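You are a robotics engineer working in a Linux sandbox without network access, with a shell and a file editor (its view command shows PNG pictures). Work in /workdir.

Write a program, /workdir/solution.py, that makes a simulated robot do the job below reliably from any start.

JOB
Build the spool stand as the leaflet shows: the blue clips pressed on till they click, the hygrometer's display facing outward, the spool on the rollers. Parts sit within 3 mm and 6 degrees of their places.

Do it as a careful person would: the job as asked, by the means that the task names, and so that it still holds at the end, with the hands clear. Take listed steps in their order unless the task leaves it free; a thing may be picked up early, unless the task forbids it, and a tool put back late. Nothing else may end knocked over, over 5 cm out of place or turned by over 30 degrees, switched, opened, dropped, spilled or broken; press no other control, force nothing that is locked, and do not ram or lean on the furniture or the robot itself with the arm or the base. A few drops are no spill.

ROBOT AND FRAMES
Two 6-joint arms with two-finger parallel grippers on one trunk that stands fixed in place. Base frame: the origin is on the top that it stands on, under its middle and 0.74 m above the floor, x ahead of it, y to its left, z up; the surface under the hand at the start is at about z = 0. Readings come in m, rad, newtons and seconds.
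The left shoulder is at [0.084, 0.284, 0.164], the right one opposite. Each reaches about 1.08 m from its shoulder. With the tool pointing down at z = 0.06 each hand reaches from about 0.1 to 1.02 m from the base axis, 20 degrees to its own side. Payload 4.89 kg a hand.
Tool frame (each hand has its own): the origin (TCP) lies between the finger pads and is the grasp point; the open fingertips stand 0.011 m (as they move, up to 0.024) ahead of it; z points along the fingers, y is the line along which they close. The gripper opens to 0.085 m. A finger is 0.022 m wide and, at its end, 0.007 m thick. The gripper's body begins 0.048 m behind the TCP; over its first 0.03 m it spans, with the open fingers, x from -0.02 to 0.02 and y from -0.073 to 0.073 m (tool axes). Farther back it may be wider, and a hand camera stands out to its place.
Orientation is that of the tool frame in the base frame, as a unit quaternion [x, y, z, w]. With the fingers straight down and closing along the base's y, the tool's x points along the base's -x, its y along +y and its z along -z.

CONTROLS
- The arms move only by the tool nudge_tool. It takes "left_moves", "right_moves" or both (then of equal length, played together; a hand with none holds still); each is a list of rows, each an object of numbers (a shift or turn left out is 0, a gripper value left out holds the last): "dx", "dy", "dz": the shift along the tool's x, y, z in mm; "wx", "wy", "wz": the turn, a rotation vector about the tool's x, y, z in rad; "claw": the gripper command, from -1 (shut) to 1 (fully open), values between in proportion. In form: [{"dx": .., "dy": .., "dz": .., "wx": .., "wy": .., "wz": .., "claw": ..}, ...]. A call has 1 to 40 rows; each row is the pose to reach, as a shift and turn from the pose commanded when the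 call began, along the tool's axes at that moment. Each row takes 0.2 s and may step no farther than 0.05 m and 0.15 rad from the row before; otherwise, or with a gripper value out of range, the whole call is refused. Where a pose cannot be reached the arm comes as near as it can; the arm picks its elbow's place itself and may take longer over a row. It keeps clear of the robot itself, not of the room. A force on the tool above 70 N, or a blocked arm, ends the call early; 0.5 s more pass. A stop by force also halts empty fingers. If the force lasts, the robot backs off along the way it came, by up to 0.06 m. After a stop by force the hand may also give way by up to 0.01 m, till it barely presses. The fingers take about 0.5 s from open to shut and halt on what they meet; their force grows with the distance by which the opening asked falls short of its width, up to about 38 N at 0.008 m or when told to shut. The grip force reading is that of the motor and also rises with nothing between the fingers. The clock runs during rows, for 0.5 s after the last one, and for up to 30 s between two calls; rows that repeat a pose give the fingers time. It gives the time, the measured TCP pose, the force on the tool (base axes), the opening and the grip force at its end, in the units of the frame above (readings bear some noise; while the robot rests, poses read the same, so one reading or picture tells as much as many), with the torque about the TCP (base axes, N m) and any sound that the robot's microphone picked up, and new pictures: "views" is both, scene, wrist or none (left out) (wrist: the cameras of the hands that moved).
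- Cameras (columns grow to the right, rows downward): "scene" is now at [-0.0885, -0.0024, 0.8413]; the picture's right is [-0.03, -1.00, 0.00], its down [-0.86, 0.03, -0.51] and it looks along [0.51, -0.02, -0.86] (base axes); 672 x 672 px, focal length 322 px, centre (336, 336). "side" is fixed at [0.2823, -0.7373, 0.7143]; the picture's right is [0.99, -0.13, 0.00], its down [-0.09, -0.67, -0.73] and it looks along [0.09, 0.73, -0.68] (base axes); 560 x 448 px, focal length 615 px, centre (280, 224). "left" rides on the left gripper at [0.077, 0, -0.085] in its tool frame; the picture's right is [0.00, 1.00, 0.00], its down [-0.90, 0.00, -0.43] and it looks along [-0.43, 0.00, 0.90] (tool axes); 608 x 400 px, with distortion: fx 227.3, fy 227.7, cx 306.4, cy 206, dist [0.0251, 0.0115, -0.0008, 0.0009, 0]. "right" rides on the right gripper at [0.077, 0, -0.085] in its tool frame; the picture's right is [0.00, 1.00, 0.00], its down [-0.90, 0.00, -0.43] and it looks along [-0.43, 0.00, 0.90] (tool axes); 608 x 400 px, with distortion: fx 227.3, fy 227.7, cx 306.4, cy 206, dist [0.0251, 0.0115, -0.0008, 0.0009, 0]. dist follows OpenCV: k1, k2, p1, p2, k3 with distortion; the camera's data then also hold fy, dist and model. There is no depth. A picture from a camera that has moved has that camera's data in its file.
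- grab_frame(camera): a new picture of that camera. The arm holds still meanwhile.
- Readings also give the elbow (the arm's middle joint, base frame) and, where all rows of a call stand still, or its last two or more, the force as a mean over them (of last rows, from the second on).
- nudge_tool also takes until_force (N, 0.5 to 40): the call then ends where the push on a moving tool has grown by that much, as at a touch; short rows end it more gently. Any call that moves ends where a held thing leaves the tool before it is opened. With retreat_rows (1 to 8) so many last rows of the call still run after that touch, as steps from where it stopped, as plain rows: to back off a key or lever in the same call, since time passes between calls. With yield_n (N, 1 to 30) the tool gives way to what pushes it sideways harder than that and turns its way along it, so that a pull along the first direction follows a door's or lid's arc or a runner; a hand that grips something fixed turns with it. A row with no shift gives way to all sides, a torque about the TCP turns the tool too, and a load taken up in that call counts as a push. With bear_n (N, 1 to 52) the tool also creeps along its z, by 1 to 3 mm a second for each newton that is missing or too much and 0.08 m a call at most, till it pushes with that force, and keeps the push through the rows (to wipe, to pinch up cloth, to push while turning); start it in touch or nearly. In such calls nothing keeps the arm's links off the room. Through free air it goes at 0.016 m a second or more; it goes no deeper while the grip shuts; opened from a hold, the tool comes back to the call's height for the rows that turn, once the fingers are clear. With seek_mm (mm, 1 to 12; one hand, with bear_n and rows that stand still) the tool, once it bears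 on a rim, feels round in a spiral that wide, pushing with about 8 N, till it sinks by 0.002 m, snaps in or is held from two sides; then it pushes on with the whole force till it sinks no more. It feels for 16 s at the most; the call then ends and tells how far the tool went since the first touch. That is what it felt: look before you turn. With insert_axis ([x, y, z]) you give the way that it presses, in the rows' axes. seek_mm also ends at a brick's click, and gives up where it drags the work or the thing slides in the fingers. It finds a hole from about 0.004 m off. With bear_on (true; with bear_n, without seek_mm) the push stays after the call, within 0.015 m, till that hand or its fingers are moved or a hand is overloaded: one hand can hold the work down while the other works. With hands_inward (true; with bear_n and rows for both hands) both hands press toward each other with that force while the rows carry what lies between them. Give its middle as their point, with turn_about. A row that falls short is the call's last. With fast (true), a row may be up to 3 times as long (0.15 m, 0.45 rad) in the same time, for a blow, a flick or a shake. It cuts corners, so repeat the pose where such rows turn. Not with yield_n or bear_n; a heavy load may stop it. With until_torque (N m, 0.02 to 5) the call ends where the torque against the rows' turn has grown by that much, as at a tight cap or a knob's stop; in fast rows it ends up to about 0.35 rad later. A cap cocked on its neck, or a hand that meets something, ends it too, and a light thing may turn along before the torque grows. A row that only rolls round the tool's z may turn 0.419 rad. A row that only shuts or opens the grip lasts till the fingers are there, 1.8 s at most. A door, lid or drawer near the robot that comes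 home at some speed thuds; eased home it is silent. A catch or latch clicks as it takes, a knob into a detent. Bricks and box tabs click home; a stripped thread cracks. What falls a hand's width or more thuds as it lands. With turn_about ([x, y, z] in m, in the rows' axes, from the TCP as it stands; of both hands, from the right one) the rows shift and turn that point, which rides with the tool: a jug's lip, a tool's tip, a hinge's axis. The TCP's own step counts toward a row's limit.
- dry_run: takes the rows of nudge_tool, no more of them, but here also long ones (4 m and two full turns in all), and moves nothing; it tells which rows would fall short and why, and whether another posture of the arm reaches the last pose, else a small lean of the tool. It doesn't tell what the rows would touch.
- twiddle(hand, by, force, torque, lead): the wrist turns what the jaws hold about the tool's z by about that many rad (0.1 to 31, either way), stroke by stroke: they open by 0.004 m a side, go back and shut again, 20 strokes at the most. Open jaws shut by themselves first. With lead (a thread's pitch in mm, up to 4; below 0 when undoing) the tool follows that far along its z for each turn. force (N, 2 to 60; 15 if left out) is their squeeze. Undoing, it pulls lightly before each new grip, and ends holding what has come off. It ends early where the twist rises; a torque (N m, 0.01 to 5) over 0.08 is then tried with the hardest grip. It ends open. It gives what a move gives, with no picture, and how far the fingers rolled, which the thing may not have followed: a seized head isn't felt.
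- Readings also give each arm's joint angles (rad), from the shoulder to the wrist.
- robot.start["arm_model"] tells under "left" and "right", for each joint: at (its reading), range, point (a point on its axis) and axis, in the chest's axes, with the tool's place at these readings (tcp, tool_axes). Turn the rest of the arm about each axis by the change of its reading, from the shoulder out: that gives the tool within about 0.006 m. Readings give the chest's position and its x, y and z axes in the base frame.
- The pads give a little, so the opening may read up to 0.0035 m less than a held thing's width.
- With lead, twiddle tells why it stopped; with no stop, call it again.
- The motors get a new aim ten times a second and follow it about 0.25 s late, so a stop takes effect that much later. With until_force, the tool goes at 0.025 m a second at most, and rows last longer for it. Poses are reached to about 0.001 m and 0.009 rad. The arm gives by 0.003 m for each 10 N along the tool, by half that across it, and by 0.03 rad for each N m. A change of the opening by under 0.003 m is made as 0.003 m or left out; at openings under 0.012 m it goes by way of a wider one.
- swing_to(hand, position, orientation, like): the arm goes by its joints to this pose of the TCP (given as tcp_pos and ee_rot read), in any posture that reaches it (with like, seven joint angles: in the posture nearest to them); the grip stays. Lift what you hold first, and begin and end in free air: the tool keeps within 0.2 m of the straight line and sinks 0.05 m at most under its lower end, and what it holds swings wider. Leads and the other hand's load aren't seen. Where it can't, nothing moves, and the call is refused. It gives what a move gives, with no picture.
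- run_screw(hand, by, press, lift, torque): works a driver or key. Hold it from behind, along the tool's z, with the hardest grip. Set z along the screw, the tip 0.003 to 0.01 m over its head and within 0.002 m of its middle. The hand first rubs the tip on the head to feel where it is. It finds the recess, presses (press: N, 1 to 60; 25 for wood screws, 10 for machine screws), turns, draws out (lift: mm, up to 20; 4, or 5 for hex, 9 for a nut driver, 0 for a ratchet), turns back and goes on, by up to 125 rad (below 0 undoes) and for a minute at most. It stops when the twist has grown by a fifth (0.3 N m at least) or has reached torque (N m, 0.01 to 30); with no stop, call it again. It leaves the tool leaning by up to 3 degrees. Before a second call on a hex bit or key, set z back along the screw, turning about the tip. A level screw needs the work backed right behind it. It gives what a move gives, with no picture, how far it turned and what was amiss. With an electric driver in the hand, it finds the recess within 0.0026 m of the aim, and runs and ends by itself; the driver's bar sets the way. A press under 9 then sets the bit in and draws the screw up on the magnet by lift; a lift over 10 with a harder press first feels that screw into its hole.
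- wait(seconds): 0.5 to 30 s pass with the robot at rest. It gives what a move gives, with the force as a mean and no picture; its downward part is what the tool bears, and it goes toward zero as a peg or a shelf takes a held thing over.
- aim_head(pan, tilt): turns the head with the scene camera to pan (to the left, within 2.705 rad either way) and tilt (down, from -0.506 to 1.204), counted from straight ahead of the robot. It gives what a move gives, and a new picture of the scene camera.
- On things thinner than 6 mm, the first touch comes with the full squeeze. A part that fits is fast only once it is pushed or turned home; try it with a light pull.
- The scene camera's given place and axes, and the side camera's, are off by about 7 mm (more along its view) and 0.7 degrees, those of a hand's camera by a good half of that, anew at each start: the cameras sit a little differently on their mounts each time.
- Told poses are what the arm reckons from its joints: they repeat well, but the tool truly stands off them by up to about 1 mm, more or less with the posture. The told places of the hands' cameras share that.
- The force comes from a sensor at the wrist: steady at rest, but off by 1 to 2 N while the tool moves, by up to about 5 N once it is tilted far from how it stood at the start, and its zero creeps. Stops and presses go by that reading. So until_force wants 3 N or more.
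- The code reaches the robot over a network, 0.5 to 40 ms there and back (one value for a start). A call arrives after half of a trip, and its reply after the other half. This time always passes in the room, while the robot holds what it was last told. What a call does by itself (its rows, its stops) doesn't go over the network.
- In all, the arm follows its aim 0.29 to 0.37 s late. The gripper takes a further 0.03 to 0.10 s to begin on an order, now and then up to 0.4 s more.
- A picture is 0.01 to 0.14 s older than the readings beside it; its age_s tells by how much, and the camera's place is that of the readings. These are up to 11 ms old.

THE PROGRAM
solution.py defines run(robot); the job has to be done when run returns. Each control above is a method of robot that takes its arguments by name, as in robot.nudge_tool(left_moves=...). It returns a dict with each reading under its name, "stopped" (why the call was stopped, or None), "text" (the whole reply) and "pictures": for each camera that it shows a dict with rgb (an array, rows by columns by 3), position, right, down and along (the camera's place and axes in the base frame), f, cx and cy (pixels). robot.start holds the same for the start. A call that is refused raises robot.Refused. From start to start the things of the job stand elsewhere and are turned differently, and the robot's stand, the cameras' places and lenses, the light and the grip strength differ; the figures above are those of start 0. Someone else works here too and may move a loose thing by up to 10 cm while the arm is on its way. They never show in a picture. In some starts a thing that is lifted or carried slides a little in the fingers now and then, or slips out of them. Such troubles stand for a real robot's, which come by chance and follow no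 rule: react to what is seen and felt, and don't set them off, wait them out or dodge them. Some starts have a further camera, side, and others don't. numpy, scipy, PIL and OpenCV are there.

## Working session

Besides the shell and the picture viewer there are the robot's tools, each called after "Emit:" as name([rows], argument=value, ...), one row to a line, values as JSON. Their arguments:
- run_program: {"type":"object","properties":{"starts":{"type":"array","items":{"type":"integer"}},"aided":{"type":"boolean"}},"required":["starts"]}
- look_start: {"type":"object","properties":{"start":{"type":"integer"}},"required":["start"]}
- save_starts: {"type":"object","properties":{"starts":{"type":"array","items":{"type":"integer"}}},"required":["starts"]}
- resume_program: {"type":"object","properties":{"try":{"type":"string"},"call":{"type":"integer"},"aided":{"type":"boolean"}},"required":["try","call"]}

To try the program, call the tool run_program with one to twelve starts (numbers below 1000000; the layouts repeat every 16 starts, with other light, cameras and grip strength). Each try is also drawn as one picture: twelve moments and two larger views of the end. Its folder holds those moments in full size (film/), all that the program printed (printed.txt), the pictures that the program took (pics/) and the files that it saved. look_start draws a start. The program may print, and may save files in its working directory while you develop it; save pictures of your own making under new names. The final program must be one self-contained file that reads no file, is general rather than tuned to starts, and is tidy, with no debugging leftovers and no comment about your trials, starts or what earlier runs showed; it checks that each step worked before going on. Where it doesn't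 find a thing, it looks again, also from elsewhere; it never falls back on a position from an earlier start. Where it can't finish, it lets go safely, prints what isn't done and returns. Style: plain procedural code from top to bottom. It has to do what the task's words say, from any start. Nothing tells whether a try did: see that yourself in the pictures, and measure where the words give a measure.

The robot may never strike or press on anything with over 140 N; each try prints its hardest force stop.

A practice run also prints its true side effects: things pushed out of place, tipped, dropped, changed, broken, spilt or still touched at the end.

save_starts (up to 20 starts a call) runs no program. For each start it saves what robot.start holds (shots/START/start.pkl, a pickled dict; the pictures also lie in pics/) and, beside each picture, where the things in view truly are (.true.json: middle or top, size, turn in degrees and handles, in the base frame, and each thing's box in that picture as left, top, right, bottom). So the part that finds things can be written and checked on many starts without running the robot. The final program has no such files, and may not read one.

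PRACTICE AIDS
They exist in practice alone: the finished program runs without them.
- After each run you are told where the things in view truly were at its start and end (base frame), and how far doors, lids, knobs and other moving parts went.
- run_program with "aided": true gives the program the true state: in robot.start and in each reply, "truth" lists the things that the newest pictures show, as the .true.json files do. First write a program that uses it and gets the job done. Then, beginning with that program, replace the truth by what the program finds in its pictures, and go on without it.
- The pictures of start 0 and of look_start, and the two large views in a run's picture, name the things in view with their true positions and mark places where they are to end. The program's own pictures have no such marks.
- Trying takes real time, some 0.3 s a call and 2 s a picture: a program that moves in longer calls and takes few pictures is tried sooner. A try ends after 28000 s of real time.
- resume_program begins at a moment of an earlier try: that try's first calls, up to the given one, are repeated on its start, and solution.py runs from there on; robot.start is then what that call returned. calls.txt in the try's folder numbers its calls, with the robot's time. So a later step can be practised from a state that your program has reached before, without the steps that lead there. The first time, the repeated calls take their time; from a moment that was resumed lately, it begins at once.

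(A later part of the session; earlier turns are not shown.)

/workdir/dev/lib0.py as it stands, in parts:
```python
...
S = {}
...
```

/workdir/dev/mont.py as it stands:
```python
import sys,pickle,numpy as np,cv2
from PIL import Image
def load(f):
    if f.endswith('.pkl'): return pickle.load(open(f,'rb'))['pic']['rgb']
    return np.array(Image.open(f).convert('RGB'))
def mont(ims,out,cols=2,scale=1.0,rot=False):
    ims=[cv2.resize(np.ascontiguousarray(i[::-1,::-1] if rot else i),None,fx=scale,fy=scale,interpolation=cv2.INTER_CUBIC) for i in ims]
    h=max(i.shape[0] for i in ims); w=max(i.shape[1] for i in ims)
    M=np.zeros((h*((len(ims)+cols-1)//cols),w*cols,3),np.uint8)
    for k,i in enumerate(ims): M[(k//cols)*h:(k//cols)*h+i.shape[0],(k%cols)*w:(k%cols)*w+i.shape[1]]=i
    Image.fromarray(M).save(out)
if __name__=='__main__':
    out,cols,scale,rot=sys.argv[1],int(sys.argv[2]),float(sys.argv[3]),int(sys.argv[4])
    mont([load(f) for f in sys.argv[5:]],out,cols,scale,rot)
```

View /workdir/pics/a.png

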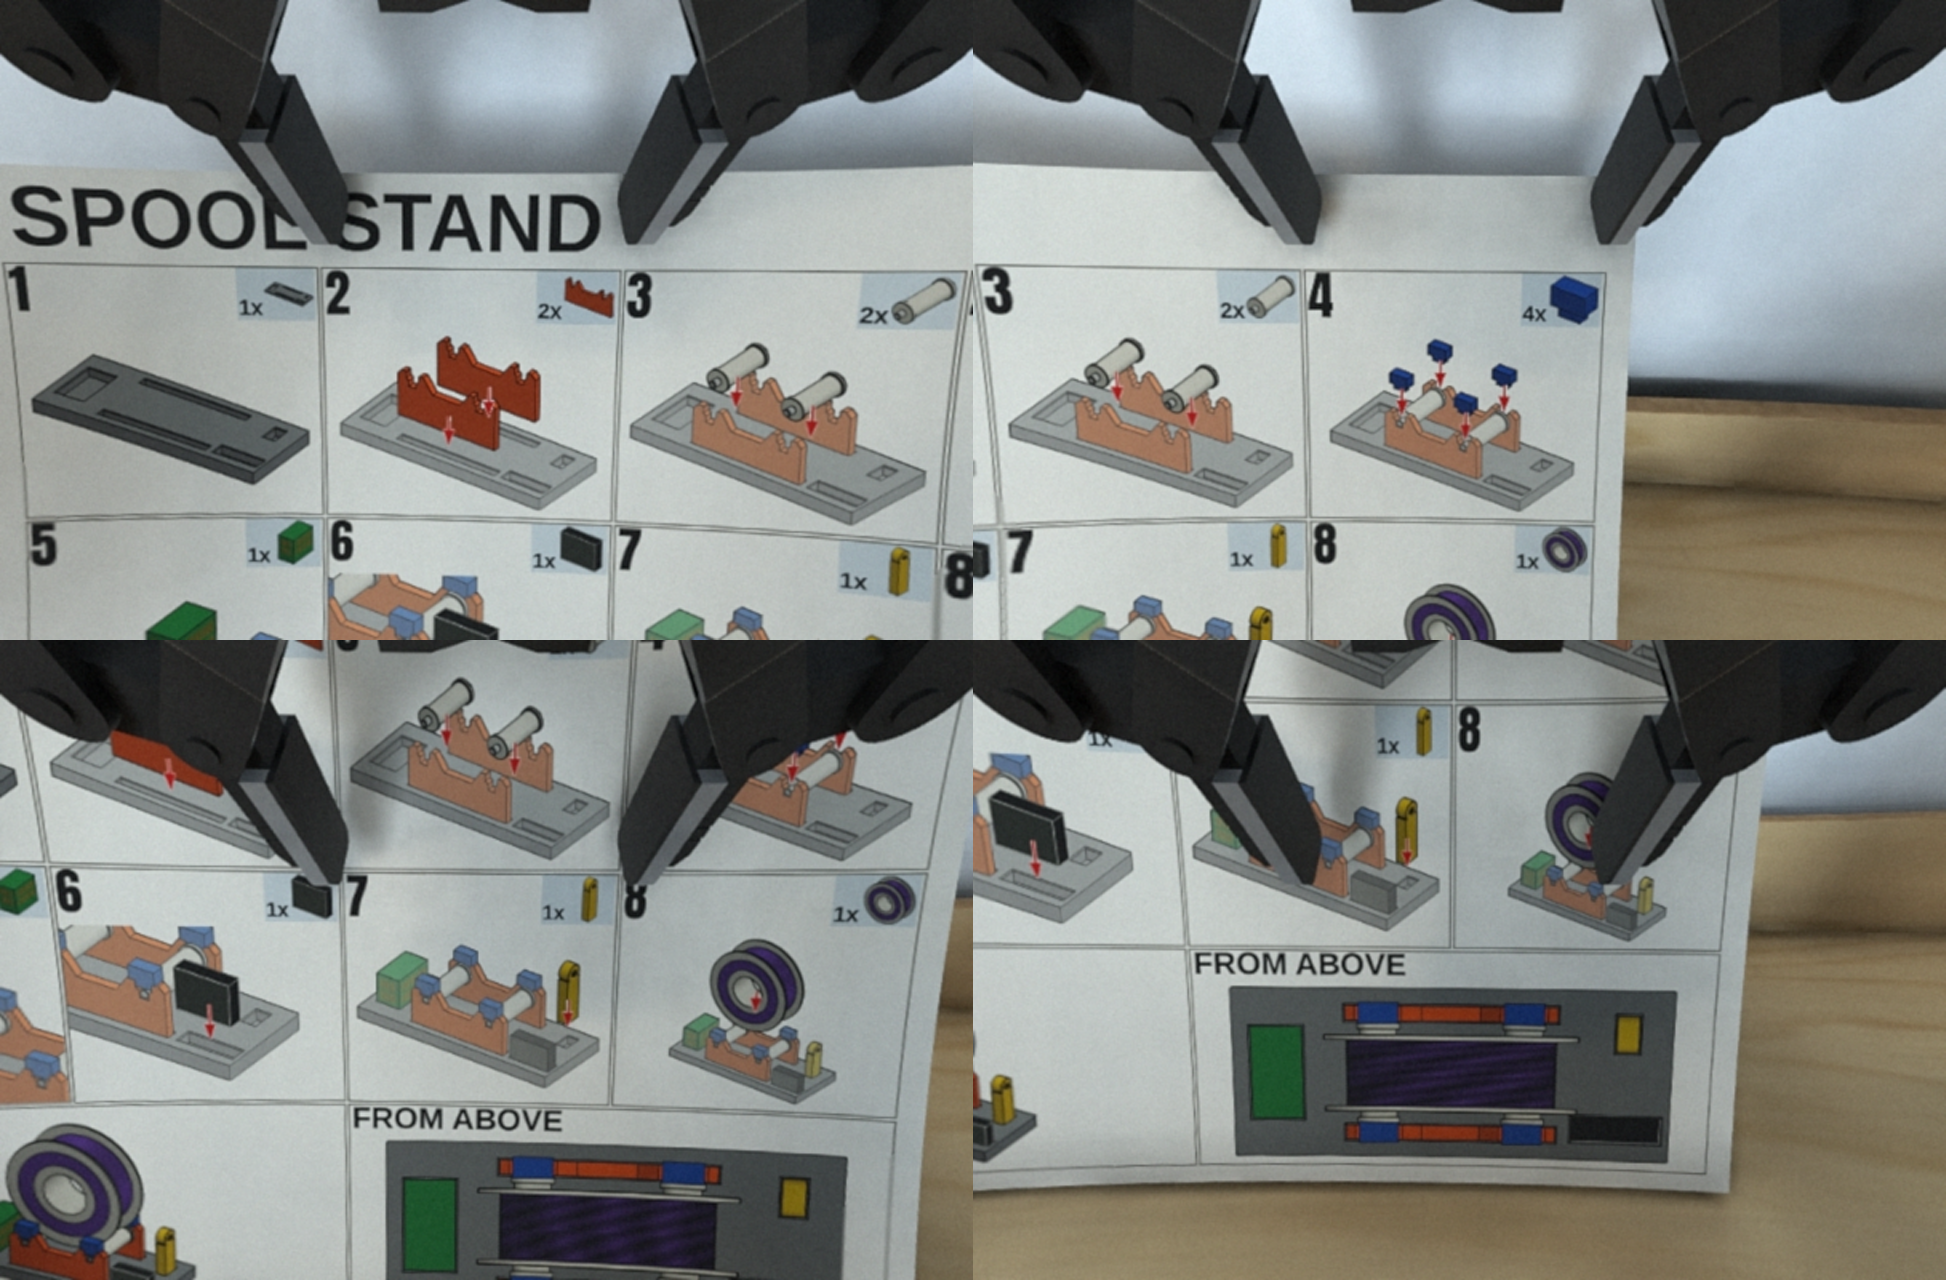

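View /workdir/pics/b.png

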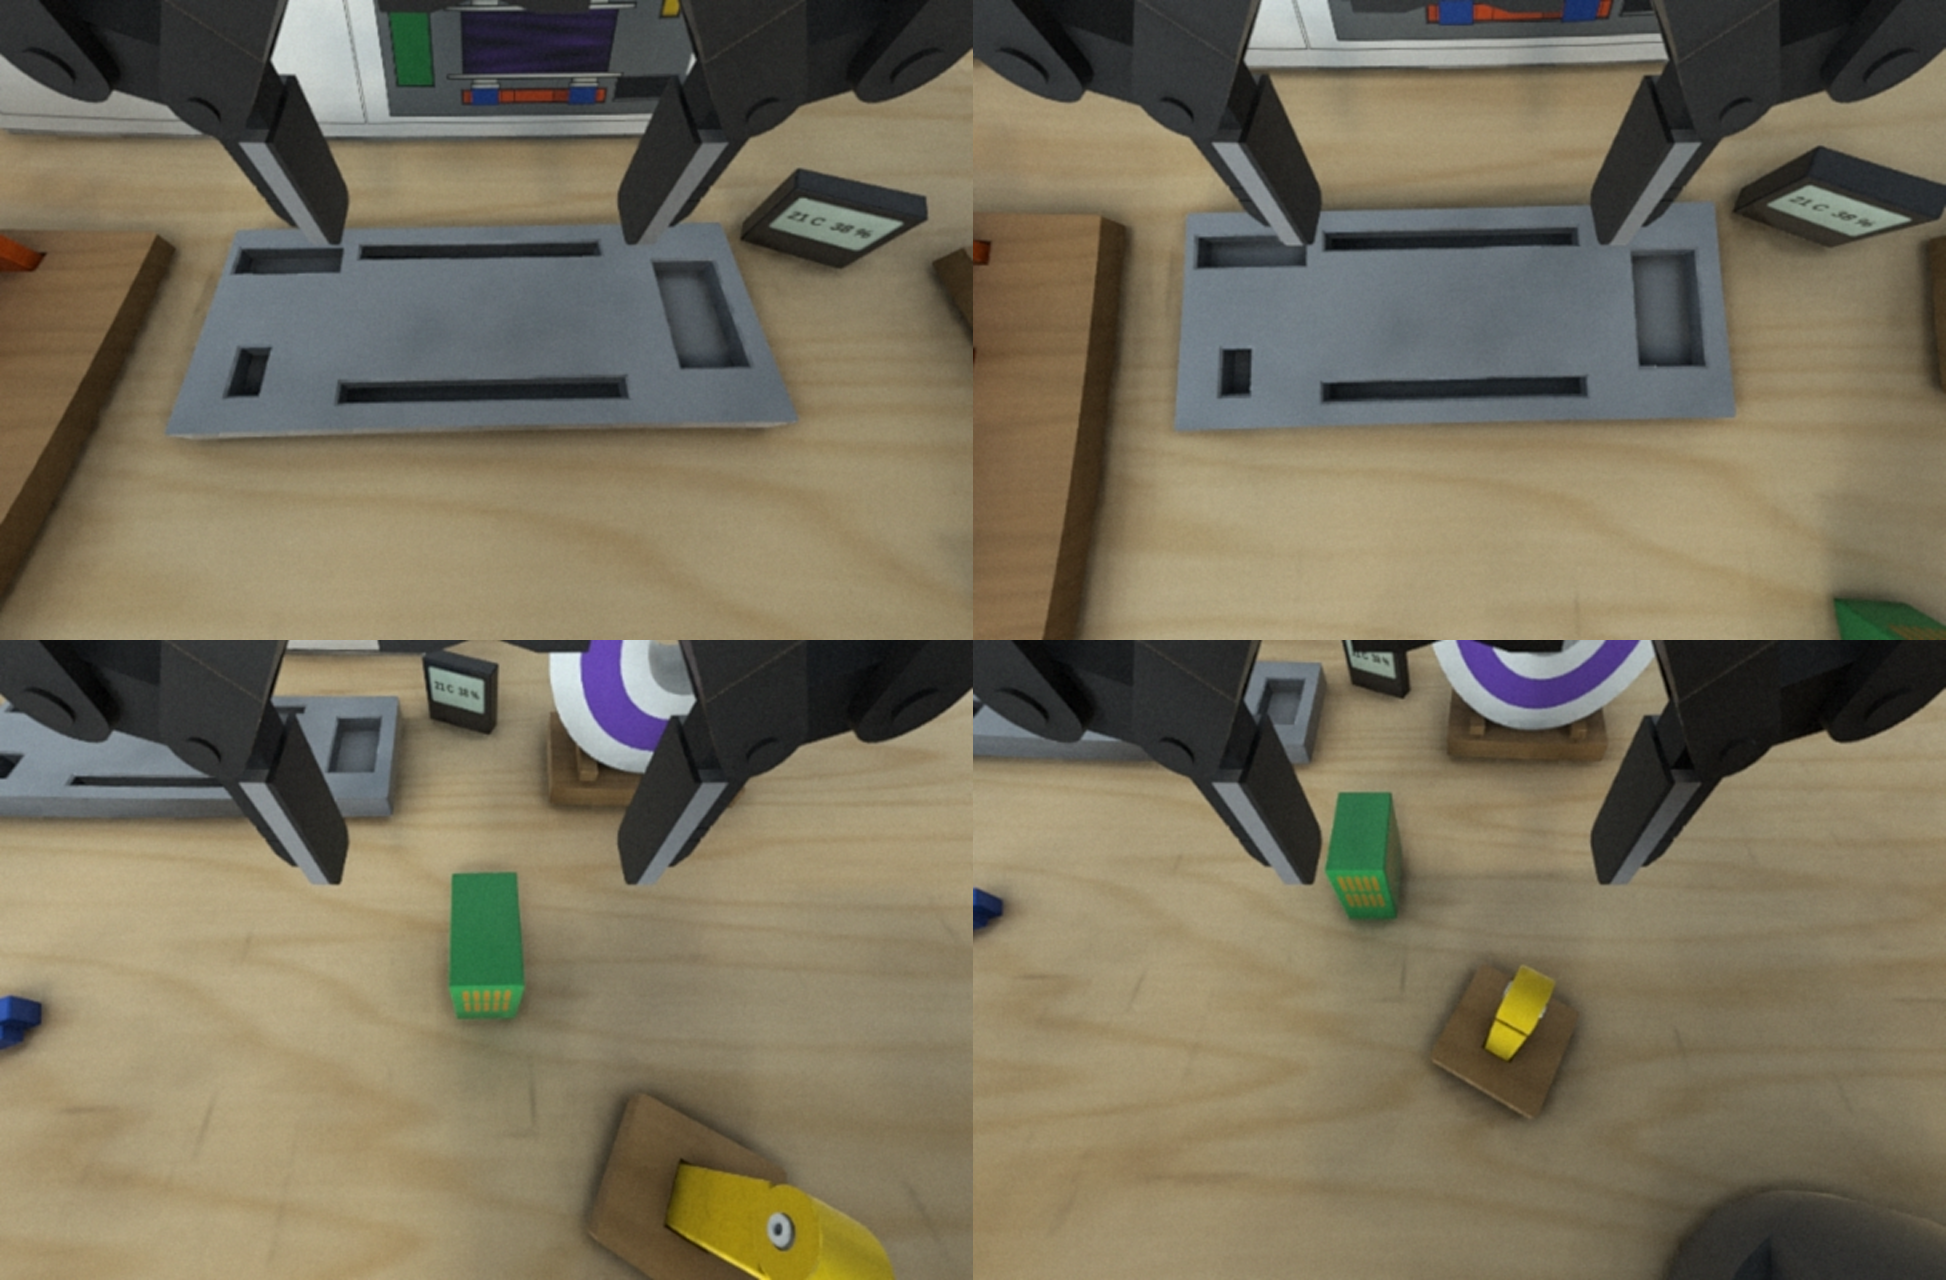

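View /workdir/pics/c.png

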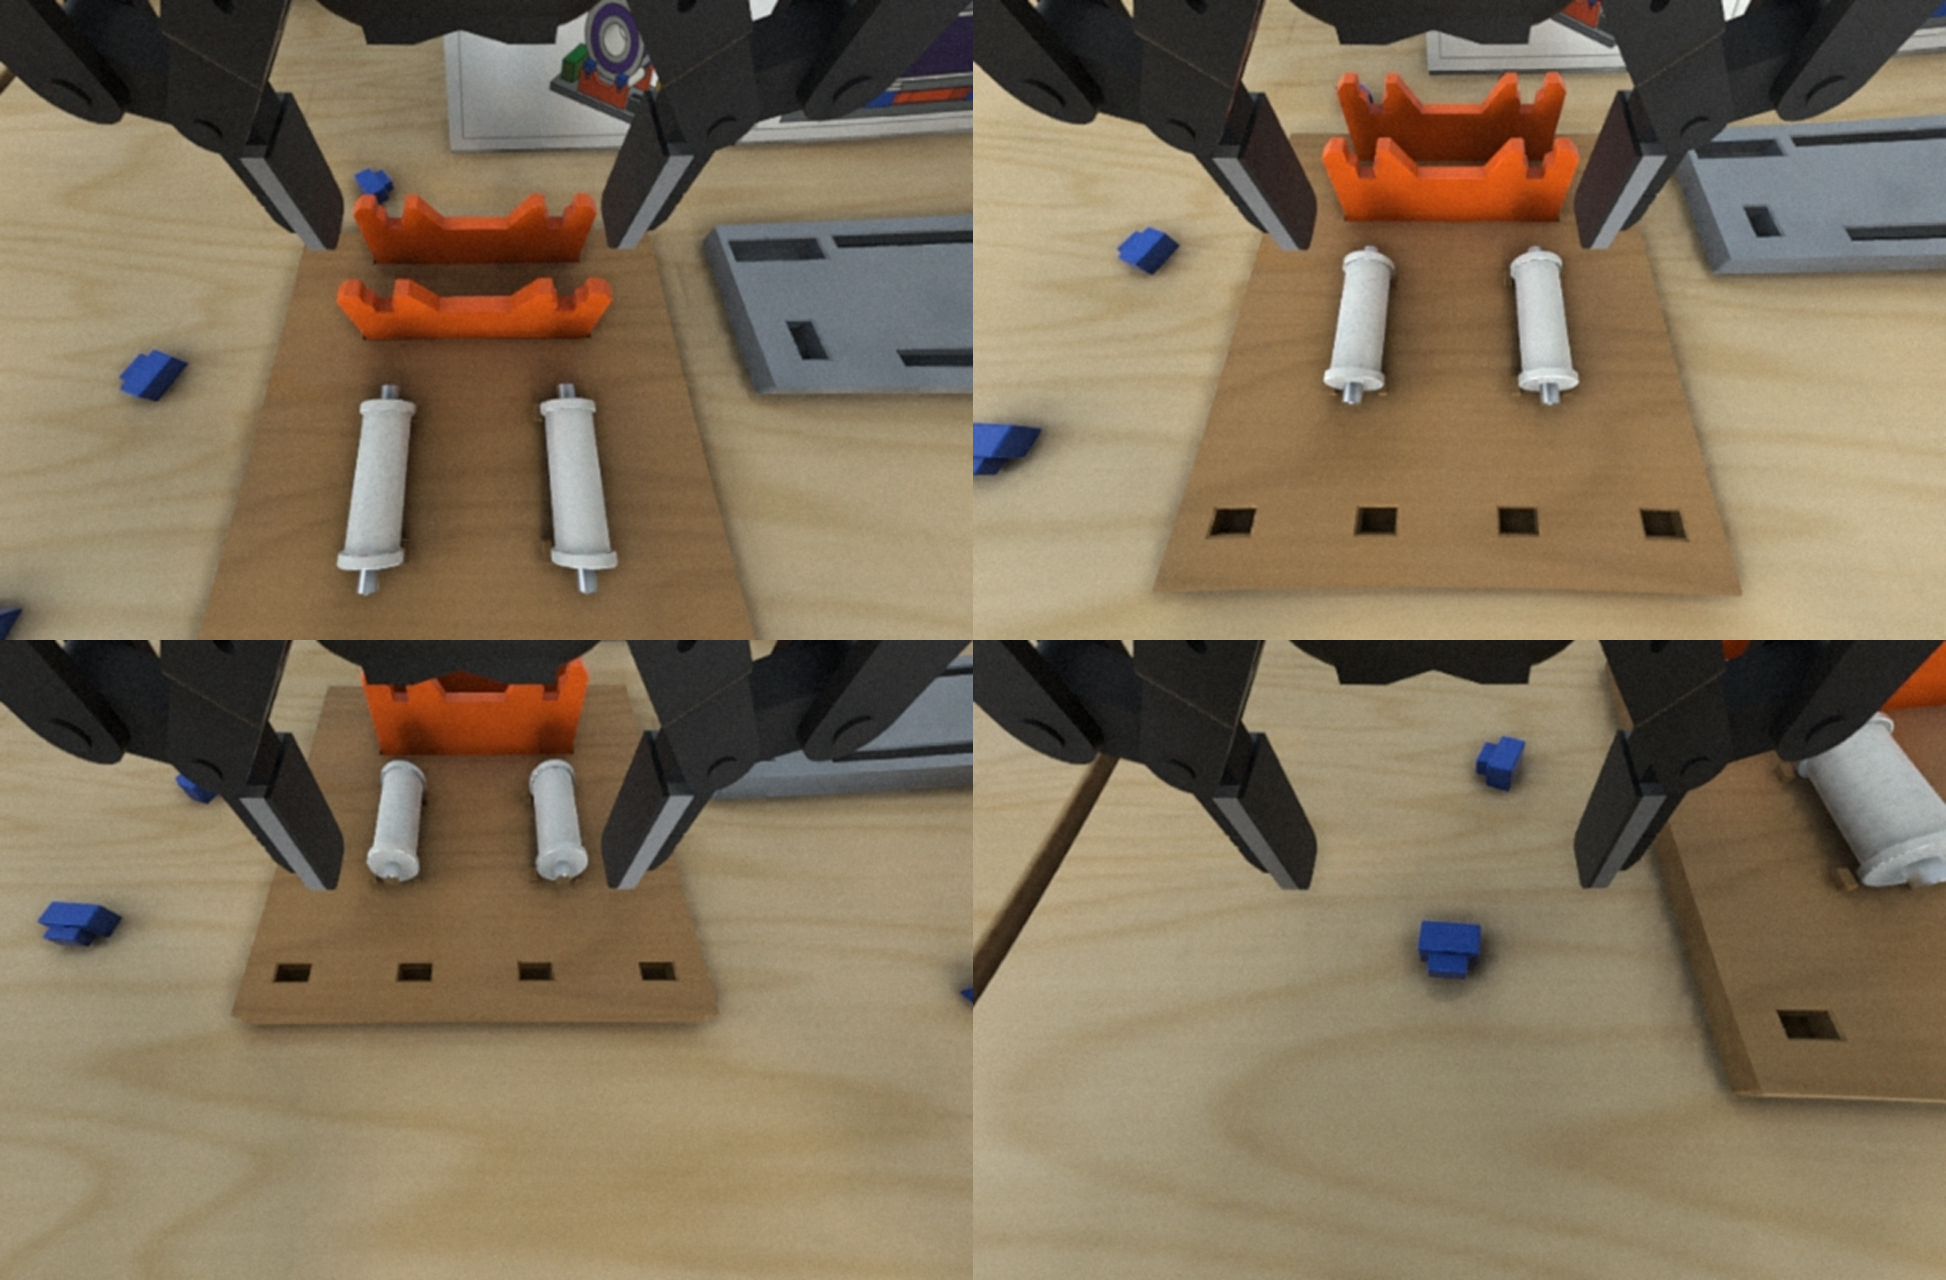

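```bash
cd /workdir; python3 -c "
import pickle,numpy as np
np.set_printoptions(precision=4,suppress=True,linewidth=200)
from scipy.spatial.transform import Rotation as Rot
for s in range(16):
    d=pickle.load(open(f'shots/{s}/start.pkl','rb'))
    m=d['arm_model']; p=d['pictures']
    print(s,m['left']['point'][0],m['right']['point'][0],d['chest position'],d['left_tcp_pos'],d['right_tcp_pos'],d['head pan, tilt'],p['scene']['position'],p['scene']['f'])
    for h in ('left','right'):
        q=p[h]; R=Rot.from_quat(d[h+'_ee_rot']).as_matrix()
        print('     ',h,R.T@(q['position']-d[h+'_tcp_pos']),R.T@q['along'],q['f'],q['fy'],q['cx'],q['cy'],q['dist'],q['rgb'].shape,q['rgb'].mean((0,1)).round())
"
cat > dev/e2.py <<'E'
def run(robot):
    S['robot']=robot; S['r']=robot.start
    for pan,tilt in [(1.2,0.7),(-1.2,0.7),(2.6,0.7),(0,0.4)]:
        r=robot.aim_head(pan=pan,tilt=tilt)
    r=robot.dry_run(right_moves=[dict(dx=360,dy=-220,dz=170)])
    print(r.keys()); print(r['text'])
    r=robot.dry_run(right_moves=[dict(dx=100,dy=0,dz=100),dict(dx=360,dy=-220,dz=170,wz=3.0),dict(dx=100,dy=0,dz=100)])
    print({k:v for k,v in r.items() if k not in('pictures','truth')})
    r=robot.dry_run(right_moves=[dict(dx=100,dy=0,dz=100)])
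    print(r['text'])
E
cat dev/lib0.py dev/e2.py > solution.py
```

```text
0 [0.06, 0.42, 0.0] [0.06, -0.42, 0.0] [0.0, -0.0001, 0.164] [0.5179, 0.3651, 0.341] [0.5545, -0.0858, 0.2625] [-0.033, 1.035] [-0.0885 -0.0024  0.8413] 321.7
      left [ 0.0763 -0.0008 -0.0843] [-0.4284 -0.      0.9036] 227.3 227.7 306.4 206.0 [ 0.0251  0.0115 -0.0008  0.0009  0.    ] (400, 608, 3) [153. 144. 125.]
      right [ 0.0768  0.0002 -0.0847] [-0.4284  0.0006  0.9036] 227.3 227.7 306.4 206.0 [ 0.0251  0.0115 -0.0008  0.0009  0.    ] (400, 608, 3) [123. 119. 108.]
1 [0.06, 0.42, 0.0] [0.06, -0.42, 0.0] [-0.0001, 0.0001, 0.164] [0.5863, 0.3387, 0.2434] [0.5535, -0.0923, 0.3135] [-0.222, 1.121] [-0.0964 -0.0143  0.8355] 307.9
      left [ 0.0763 -0.0002 -0.0843] [-0.4313 -0.0015  0.9022] 227.3 227.7 306.4 206.0 [ 0.0251  0.0115 -0.0008  0.0009  0.    ] (400, 608, 3) [122. 109.  86.]
      right [ 0.078   0.0003 -0.0841] [-0.4325 -0.0005  0.9016] 227.3 227.7 306.4 206.0 [ 0.0251  0.0115 -0.0008  0.0009  0.    ] (400, 608, 3) [123. 111.  90.]
2 [0.06, 0.42, 0.0] [0.06, -0.42, 0.0] [-0.0, 0.0, 0.1639] [0.5654, 0.2505, 0.3431] [0.534, -0.171, 0.292] [-0.11, 1.201] [-0.1015 -0.0064  0.8305] 335.5
      left [ 0.0773  0.0001 -0.0843] [-0.4296  0.0008  0.903 ] 227.3 227.7 306.4 206.0 [ 0.0251  0.0115 -0.0008  0.0009  0.    ] (400, 608, 3) [138. 135. 127.]
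      right [ 0.0764 -0.0004 -0.085 ] [-0.4292  0.0018  0.9032] 227.3 227.7 306.4 206.0 [ 0.0251  0.0115 -0.0008  0.0009  0.    ] (400, 608, 3) [145. 136. 124.]
3 [0.06, 0.42, 0.0] [0.06, -0.42, 0.0] [0.0, 0.0, 0.164] [0.5716, 0.2467, 0.3121] [0.5988, -0.2862, 0.339] [-0.089, 1.037] [-0.0888 -0.0063  0.8412] 316.3
      left [ 0.0777 -0.0003 -0.0845] [-0.4314 -0.0029  0.9022] 227.3 227.7 306.4 206.0 [ 0.0251  0.0115 -0.0008  0.0009  0.    ] (400, 608, 3) [153. 151. 134.]
      right [ 0.077   0.0002 -0.085 ] [-0.4316 -0.0012  0.9021] 227.3 227.7 306.4 206.0 [ 0.0251  0.0115 -0.0008  0.0009  0.    ] (400, 608, 3) [155. 155. 146.]
4 [0.06, 0.42, 0.0] [0.06, -0.42, 0.0] [-0.0001, -0.0001, 0.1641] [0.5009, 0.3766, 0.2714] [0.5447, -0.1336, 0.2507] [-0.115, 1.131] [-0.096  -0.0074  0.8349] 299.3
      left [ 0.0774 -0.0004 -0.0845] [-0.4297  0.0001  0.9029] 227.3 227.7 306.4 206.0 [ 0.0251  0.0115 -0.0008  0.0009  0.    ] (400, 608, 3) [149. 135. 110.]
      right [ 0.0765 -0.0002 -0.0851] [-0.4305  0.0006  0.9026] 227.3 227.7 306.4 206.0 [ 0.0251  0.0115 -0.0008  0.0009  0.    ] (400, 608, 3) [122. 113.  98.]
5 [0.06, 0.42, 0.0] [0.06, -0.42, 0.0] [-0.0, -0.0, 0.1641] [0.5888, 0.3131, 0.2599] [0.6758, -0.2248, 0.257] [-0.035, 1.093] [-0.0927 -0.0023  0.8374] 297.6
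      left [ 0.0769 -0.001  -0.0843] [-0.43   -0.0003  0.9028] 227.3 227.7 306.4 206.0 [ 0.0251  0.0115 -0.0008  0.0009  0.    ] (400, 608, 3) [141. 126. 103.]
      right [ 0.0765 -0.0001 -0.0851] [-0.4294  0.0009  0.9031] 227.3 227.7 306.4 206.0 [ 0.0251  0.0115 -0.0008  0.0009  0.    ] (400, 608, 3) [138. 132. 112.]
6 [0.06, 0.42, 0.0] [0.06, -0.42, 0.0] [-0.0001, 0.0, 0.164] [0.6022, 0.176, 0.3144] [0.5456, -0.2457, 0.2451] [-0.103, 1.051] [-0.0899 -0.0073  0.8402] 280.7
      left [ 0.0772  0.0009 -0.084 ] [-0.431  -0.0014  0.9023] 227.3 227.7 306.4 206.0 [ 0.0251  0.0115 -0.0008  0.0009  0.    ] (400, 608, 3) [164. 147. 125.]
      right [ 0.0768 -0.0002 -0.0846] [-0.4307  0.0001  0.9025] 227.3 227.7 306.4 206.0 [ 0.0251  0.0115 -0.0008  0.0009  0.    ] (400, 608, 3) [137. 119.  98.]
7 [0.06, 0.42, 0.0] [0.06, -0.42, 0.0] [-0.0001, 0.0002, 0.164] [0.6222, 0.1421, 0.2829] [0.5166, -0.3415, 0.2731] [-0.173, 1.075] [-0.0923 -0.0118  0.8386] 341.9
      left [ 0.0758  0.0001 -0.0844] [-0.4308 -0.0016  0.9025] 227.3 227.7 306.4 206.0 [ 0.0251  0.0115 -0.0008  0.0009  0.    ] (400, 608, 3) [115. 108.  97.]
      right [ 0.0773  0.0002 -0.085 ] [-0.4308 -0.0018  0.9024] 227.3 227.7 306.4 206.0 [ 0.0251  0.0115 -0.0008  0.0009  0.    ] (400, 608, 3) [135. 128. 109.]
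8 [0.06, 0.42, 0.0] [0.06, -0.42, 0.0] [-0.0001, -0.0002, 0.164] [0.5504, 0.1081, 0.3134] [0.4871, -0.2784, 0.3061] [-0.127, 1.059] [-0.0908 -0.0088  0.8397] 269.4
      left [ 0.0774  0.0006 -0.0845] [-0.43    0.0005  0.9028] 227.3 227.7 306.4 206.0 [ 0.0251  0.0115 -0.0008  0.0009  0.    ] (400, 608, 3) [148. 136. 122.]
      right [ 0.077  -0.0006 -0.0851] [-0.4308  0.0013  0.9024] 227.3 227.7 306.4 206.0 [ 0.0251  0.0115 -0.0008  0.0009  0.    ] (400, 608, 3) [129. 119. 107.]
9 [0.06, 0.42, 0.0] [0.06, -0.42, 0.0] [0.0001, -0.0001, 0.1639] [0.5801, 0.2602, 0.3352] [0.5222, -0.2034, 0.3046] [0.042, 1.148] [-0.097   0.0026  0.8336] 265.8
      left [ 0.0773 -0.0005 -0.0843] [-0.4319 -0.0009  0.9019] 227.3 227.7 306.4 206.0 [ 0.0251  0.0115 -0.0008  0.0009  0.    ] (400, 608, 3) [132. 113.  89.]
      right [ 0.0768 -0.0003 -0.0849] [-0.4322 -0.0012  0.9018] 227.3 227.7 306.4 206.0 [ 0.0251  0.0115 -0.0008  0.0009  0.    ] (400, 608, 3) [149. 129. 100.]
10 [0.06, 0.42, 0.0] [0.06, -0.42, 0.0] [-0.0, -0.0001, 0.164] [0.5388, 0.1562, 0.3344] [0.649, -0.339, 0.2904] [-0.124, 1.201] [-0.1016 -0.0072  0.8306] 255.9
      left [ 0.0764  0.0002 -0.0843] [-0.4318 -0.0018  0.9019] 227.3 227.7 306.4 206.0 [ 0.0251  0.0115 -0.0008  0.0009  0.    ] (400, 608, 3) [111.  97.  76.]
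      right [ 0.077   0.0001 -0.0846] [-0.4316  0.      0.9021] 227.3 227.7 306.4 206.0 [ 0.0251  0.0115 -0.0008  0.0009  0.    ] (400, 608, 3) [115. 104.  85.]
11 [0.06, 0.42, 0.0] [0.06, -0.42, 0.0] [-0.0002, 0.0, 0.164] [0.5191, 0.2135, 0.3276] [0.5273, -0.2809, 0.2898] [-0.237, 1.096] [-0.0948 -0.0157  0.8371] 302.5
      left [ 0.077  -0.0005 -0.0844] [-0.4309 -0.0002  0.9024] 227.3 227.7 306.4 206.0 [ 0.0251  0.0115 -0.0008  0.0009  0.    ] (400, 608, 3) [159. 146. 126.]
      right [ 0.077   0.0002 -0.085 ] [-0.4304  0.0004  0.9027] 227.3 227.7 306.4 206.0 [ 0.0251  0.0115 -0.0008  0.0009  0.    ] (400, 608, 3) [133. 121. 102.]
12 [0.06, 0.42, 0.0] [0.06, -0.42, 0.0] [0.0002, 0.0, 0.164] [0.519, 0.3169, 0.2821] [0.5503, -0.1086, 0.3012] [-0.01, 0.979] [-0.0845 -0.0007  0.8454] 318.6
      left [ 0.0772 -0.0007 -0.0846] [-0.4299  0.0016  0.9028] 227.3 227.7 306.4 206.0 [ 0.0251  0.0115 -0.0008  0.0009  0.    ] (400, 608, 3) [141. 121.  92.]
      right [ 0.0765  0.0001 -0.0849] [-0.43    0.0023  0.9028] 227.3 227.7 306.4 206.0 [ 0.0251  0.0115 -0.0008  0.0009  0.    ] (400, 608, 3) [150. 134. 106.]
13 [0.06, 0.42, 0.0] [0.06, -0.42, 0.0] [0.0001, 0.0001, 0.1639] [0.5826, 0.2671, 0.3205] [0.532, -0.1781, 0.2736] [-0.073, 1.052] [-0.0899 -0.0051  0.8401] 304.4
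      left [ 0.077   0.0003 -0.0843] [-0.4315  0.0004  0.9021] 227.3 227.7 306.4 206.0 [ 0.0251  0.0115 -0.0008  0.0009  0.    ] (400, 608, 3) [181. 161. 133.]
      right [ 0.0767 -0.0003 -0.085 ] [-0.4313  0.0003  0.9022] 227.3 227.7 306.4 206.0 [ 0.0251  0.0115 -0.0008  0.0009  0.    ] (400, 608, 3) [146. 128. 105.]
14 [0.06, 0.42, 0.0] [0.06, -0.42, 0.0] [-0.0, -0.0001, 0.164] [0.3885, -0.0115, 0.3422] [0.559, -0.4279, 0.3462] [-0.07, 1.07] [-0.0912 -0.0048  0.8389] 284.7
      left [ 0.0774 -0.0007 -0.0843] [-0.4315  0.0013  0.9021] 227.3 227.7 306.4 206.0 [ 0.0251  0.0115 -0.0008  0.0009  0.    ] (400, 608, 3) [137. 121.  98.]
      right [ 0.0766  0.0002 -0.0849] [-0.4311  0.0011  0.9024] 227.3 227.7 306.4 206.0 [ 0.0251  0.0115 -0.0008  0.0009  0.    ] (400, 608, 3) [128. 120. 110.]
15 [0.06, 0.42, 0.0] [0.06, -0.42, 0.0] [-0.0001, -0.0002, 0.164] [0.4917, 0.271, 0.2901] [0.665, -0.1963, 0.2518] [0.096, 1.04] [-0.0891  0.0069  0.841 ] 290.8
      left [ 0.0772 -0.0008 -0.0842] [-0.4304  0.      0.9026] 227.3 227.7 306.4 206.0 [ 0.0251  0.0115 -0.0008  0.0009  0.    ] (400, 608, 3) [122. 111.  93.]
      right [ 0.0767  0.0002 -0.0848] [-0.4299  0.0011  0.9029] 227.3 227.7 306.4 206.0 [ 0.0251  0.0115 -0.0008  0.0009  0.    ] (400, 608, 3) [157. 147. 132.]
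```

Emit:
run_program(starts=[0,1])

```text
start 0: the program ran to its end; ended at 11 s after 7 calls; force stops 0; side effects: none; picture: runs/004_start0/film.png
truly, at the start (base frame, m): stand base middle [0.436, -0.057, 0.008], turned 91.0 degrees; orange side frame middle [0.417, 0.205, 0.033], turned -90.0 degrees; white roller middle [0.347, 0.244, 0.026], turned -90.0 degrees; orange side frame middle [0.463, 0.205, 0.033], turned -90.0 degrees; white roller middle [0.347, 0.164, 0.026], turned -90.0 degrees; green desiccant pod middle [0.288, -0.234, 0.022], turned -89.0 degrees; black hygrometer middle [0.484, -0.22, 0.019], turned -113.0 degrees; yellow filament eye middle [0.194, -0.305, 0.04], turned -119.0 degrees; small sample spool middle [0.432, -0.335, 0.084], turned -93.0 degrees; blue axle clip middle [0.298, 0.396, 0.006], turned 85.0 degrees; blue axle clip middle [0.398, 0.372, 0.006], turned -22.0 degrees; blue axle clip middle [0.261, -0.024, 0.006], turned 116.0 degrees; blue axle clip middle [0.526, 0.273, 0.006], turned -144.0 degrees; leaflet middle [0.645, 0.013, 0.133], turned -88.0 degrees; spool rest middle [0.432, -0.333, 0.01], turned -93.0 degrees; parts board middle [0.365, 0.205, 0.009], turned -90.0 degrees
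truly, at the end (base frame, m): stand base middle [0.436, -0.057, 0.008], turned 91.0 degrees; orange side frame middle [0.417, 0.205, 0.033], turned -90.0 degrees; white roller middle [0.347, 0.244, 0.026], turned -90.0 degrees; orange side frame middle [0.463, 0.205, 0.033], turned -90.0 degrees; white roller middle [0.347, 0.164, 0.026], turned -90.0 degrees; green desiccant pod middle [0.288, -0.234, 0.022], turned -89.0 degrees; black hygrometer middle [0.484, -0.22, 0.019], turned -113.0 degrees; yellow filament eye middle [0.194, -0.305, 0.04], turned -119.0 degrees; small sample spool middle [0.432, -0.335, 0.084], turned -93.0 degrees; blue axle clip middle [0.298, 0.396, 0.006], turned 85.0 degrees; blue axle clip middle [0.398, 0.372, 0.006], turned -22.0 degrees; blue axle clip middle [0.261, -0.024, 0.006], turned 116.0 degrees; blue axle clip middle [0.526, 0.273, 0.006], turned -144.0 degrees; leaflet middle [0.645, 0.013, 0.133], turned -88.0 degrees; spool rest middle [0.432, -0.333, 0.01], turned -93.0 degrees; parts board middle [0.365, 0.205, 0.009], turned -90.0 degrees
dict_keys(['stopped', 'text', 'right hand would fall short', 'pictures'])
right hand would fall short: row 1 (row 1: the arm would meet the robot's body; short by 0.044 m and 0.0 rad; no clear posture reaches the last pose from here; it does with the tool turned by [-0.524, 0.0, 0.0] rad about the base axes)
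{'stopped': None, 'text': "right hand would fall short: row 2 (row 2: the arm would meet the robot's body; short by 0.02 m and 0.175 rad; another posture of the arm reaches the last pose)", 'right hand would fall short': "row 2 (row 2: the arm would meet the robot's body; short by 0.02 m and 0.175 rad; another posture of the arm reaches the last pose)"}
every row is in reach

start 1: the program ran to its end; ended at 11 s after 7 calls; force stops 0; side effects: none; picture: runs/004_start1/film.png
truly, at the start (base frame, m): stand base middle [0.398, -0.025, 0.008], turned -153.0 degrees; orange side frame middle [0.417, 0.205, 0.033], turned -90.0 degrees; white roller middle [0.347, 0.244, 0.026], turned -90.0 degrees; orange side frame middle [0.463, 0.205, 0.033], turned -90.0 degrees; white roller middle [0.347, 0.164, 0.026], turned -90.0 degrees; green desiccant pod middle [0.195, -0.49, 0.022], turned -13.0 degrees; black hygrometer middle [0.123, -0.115, 0.019], turned -154.0 degrees; yellow filament eye middle [0.28, -0.394, 0.04], turned -113.0 degrees; small sample spool middle [0.351, -0.229, 0.084], turned -96.0 degrees; blue axle clip middle [0.5, 0.302, 0.006], turned 84.0 degrees; blue axle clip middle [0.208, -0.034, 0.006], turned -98.0 degrees; blue axle clip middle [0.183, 0.226, 0.006], turned 74.0 degrees; blue axle clip middle [0.141, -0.052, 0.006], turned -178.0 degrees; leaflet middle [0.658, -0.031, 0.133], turned -90.0 degrees; parts board middle [0.365, 0.205, 0.009], turned -90.0 degrees; spool rest middle [0.351, -0.227, 0.01], turned -96.0 degrees
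truly, at the end (base frame, m): stand base middle [0.398, -0.025, 0.008], turned -153.0 degrees; orange side frame middle [0.417, 0.205, 0.033], turned -90.0 degrees; white roller middle [0.347, 0.244, 0.026], turned -90.0 degrees; orange side frame middle [0.463, 0.205, 0.033], turned -90.0 degrees; white roller middle [0.347, 0.164, 0.026], turned -90.0 degrees; green desiccant pod middle [0.195, -0.49, 0.022], turned -13.0 degrees; black hygrometer middle [0.123, -0.115, 0.019], turned -154.0 degrees; yellow filament eye middle [0.28, -0.394, 0.04], turned -113.0 degrees; small sample spool middle [0.351, -0.229, 0.084], turned -96.0 degrees; blue axle clip middle [0.5, 0.302, 0.006], turned 84.0 degrees; blue axle clip middle [0.208, -0.034, 0.006], turned -98.0 degrees; blue axle clip middle [0.141, -0.052, 0.006], turned -178.0 degrees; leaflet middle [0.658, -0.031, 0.133], turned -90.0 degrees; parts board middle [0.365, 0.205, 0.009], turned -90.0 degrees; spool rest middle [0.351, -0.227, 0.01], turned -96.0 degrees
dict_keys(['stopped', 'text', 'right hand would fall short', 'pictures'])
right hand would fall short: row 1 (row 1: the arm would meet the robot's body; short by 0.021 m and 0.0 rad; no clear posture reaches the last pose from here; it does with the tool turned by [-0.262, 0.0, 0.0] rad about the base axes)
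{'stopped': None, 'text': "right hand would fall short: row 2 (row 2: the arm would meet the robot's body; short by 0.004 m and 0.035 rad; another posture of the arm reaches the last pose)", 'right hand would fall short': "row 2 (row 2: the arm would meet the robot's body; short by 0.004 m and 0.035 rad; another posture of the arm reaches the last pose)"}
every row is in reach
```

```bash
cd /workdir; ls runs/004_start0/pics; python3 dev/mont.py pics/a.png 4 0.72 0 $(ls runs/004_start0/pics/*scene.png | tail -4) $(ls runs/004_start1/pics/*scene.png | tail -4)
```

```text
000_left.json
000_left.png
000_right.json
000_right.png
000_scene.json
000_scene.png
000_side.json
000_side.png
001_scene.json
001_scene.png
002_scene.json
002_scene.png
003_scene.json
003_scene.png
004_scene.json
004_scene.png
```

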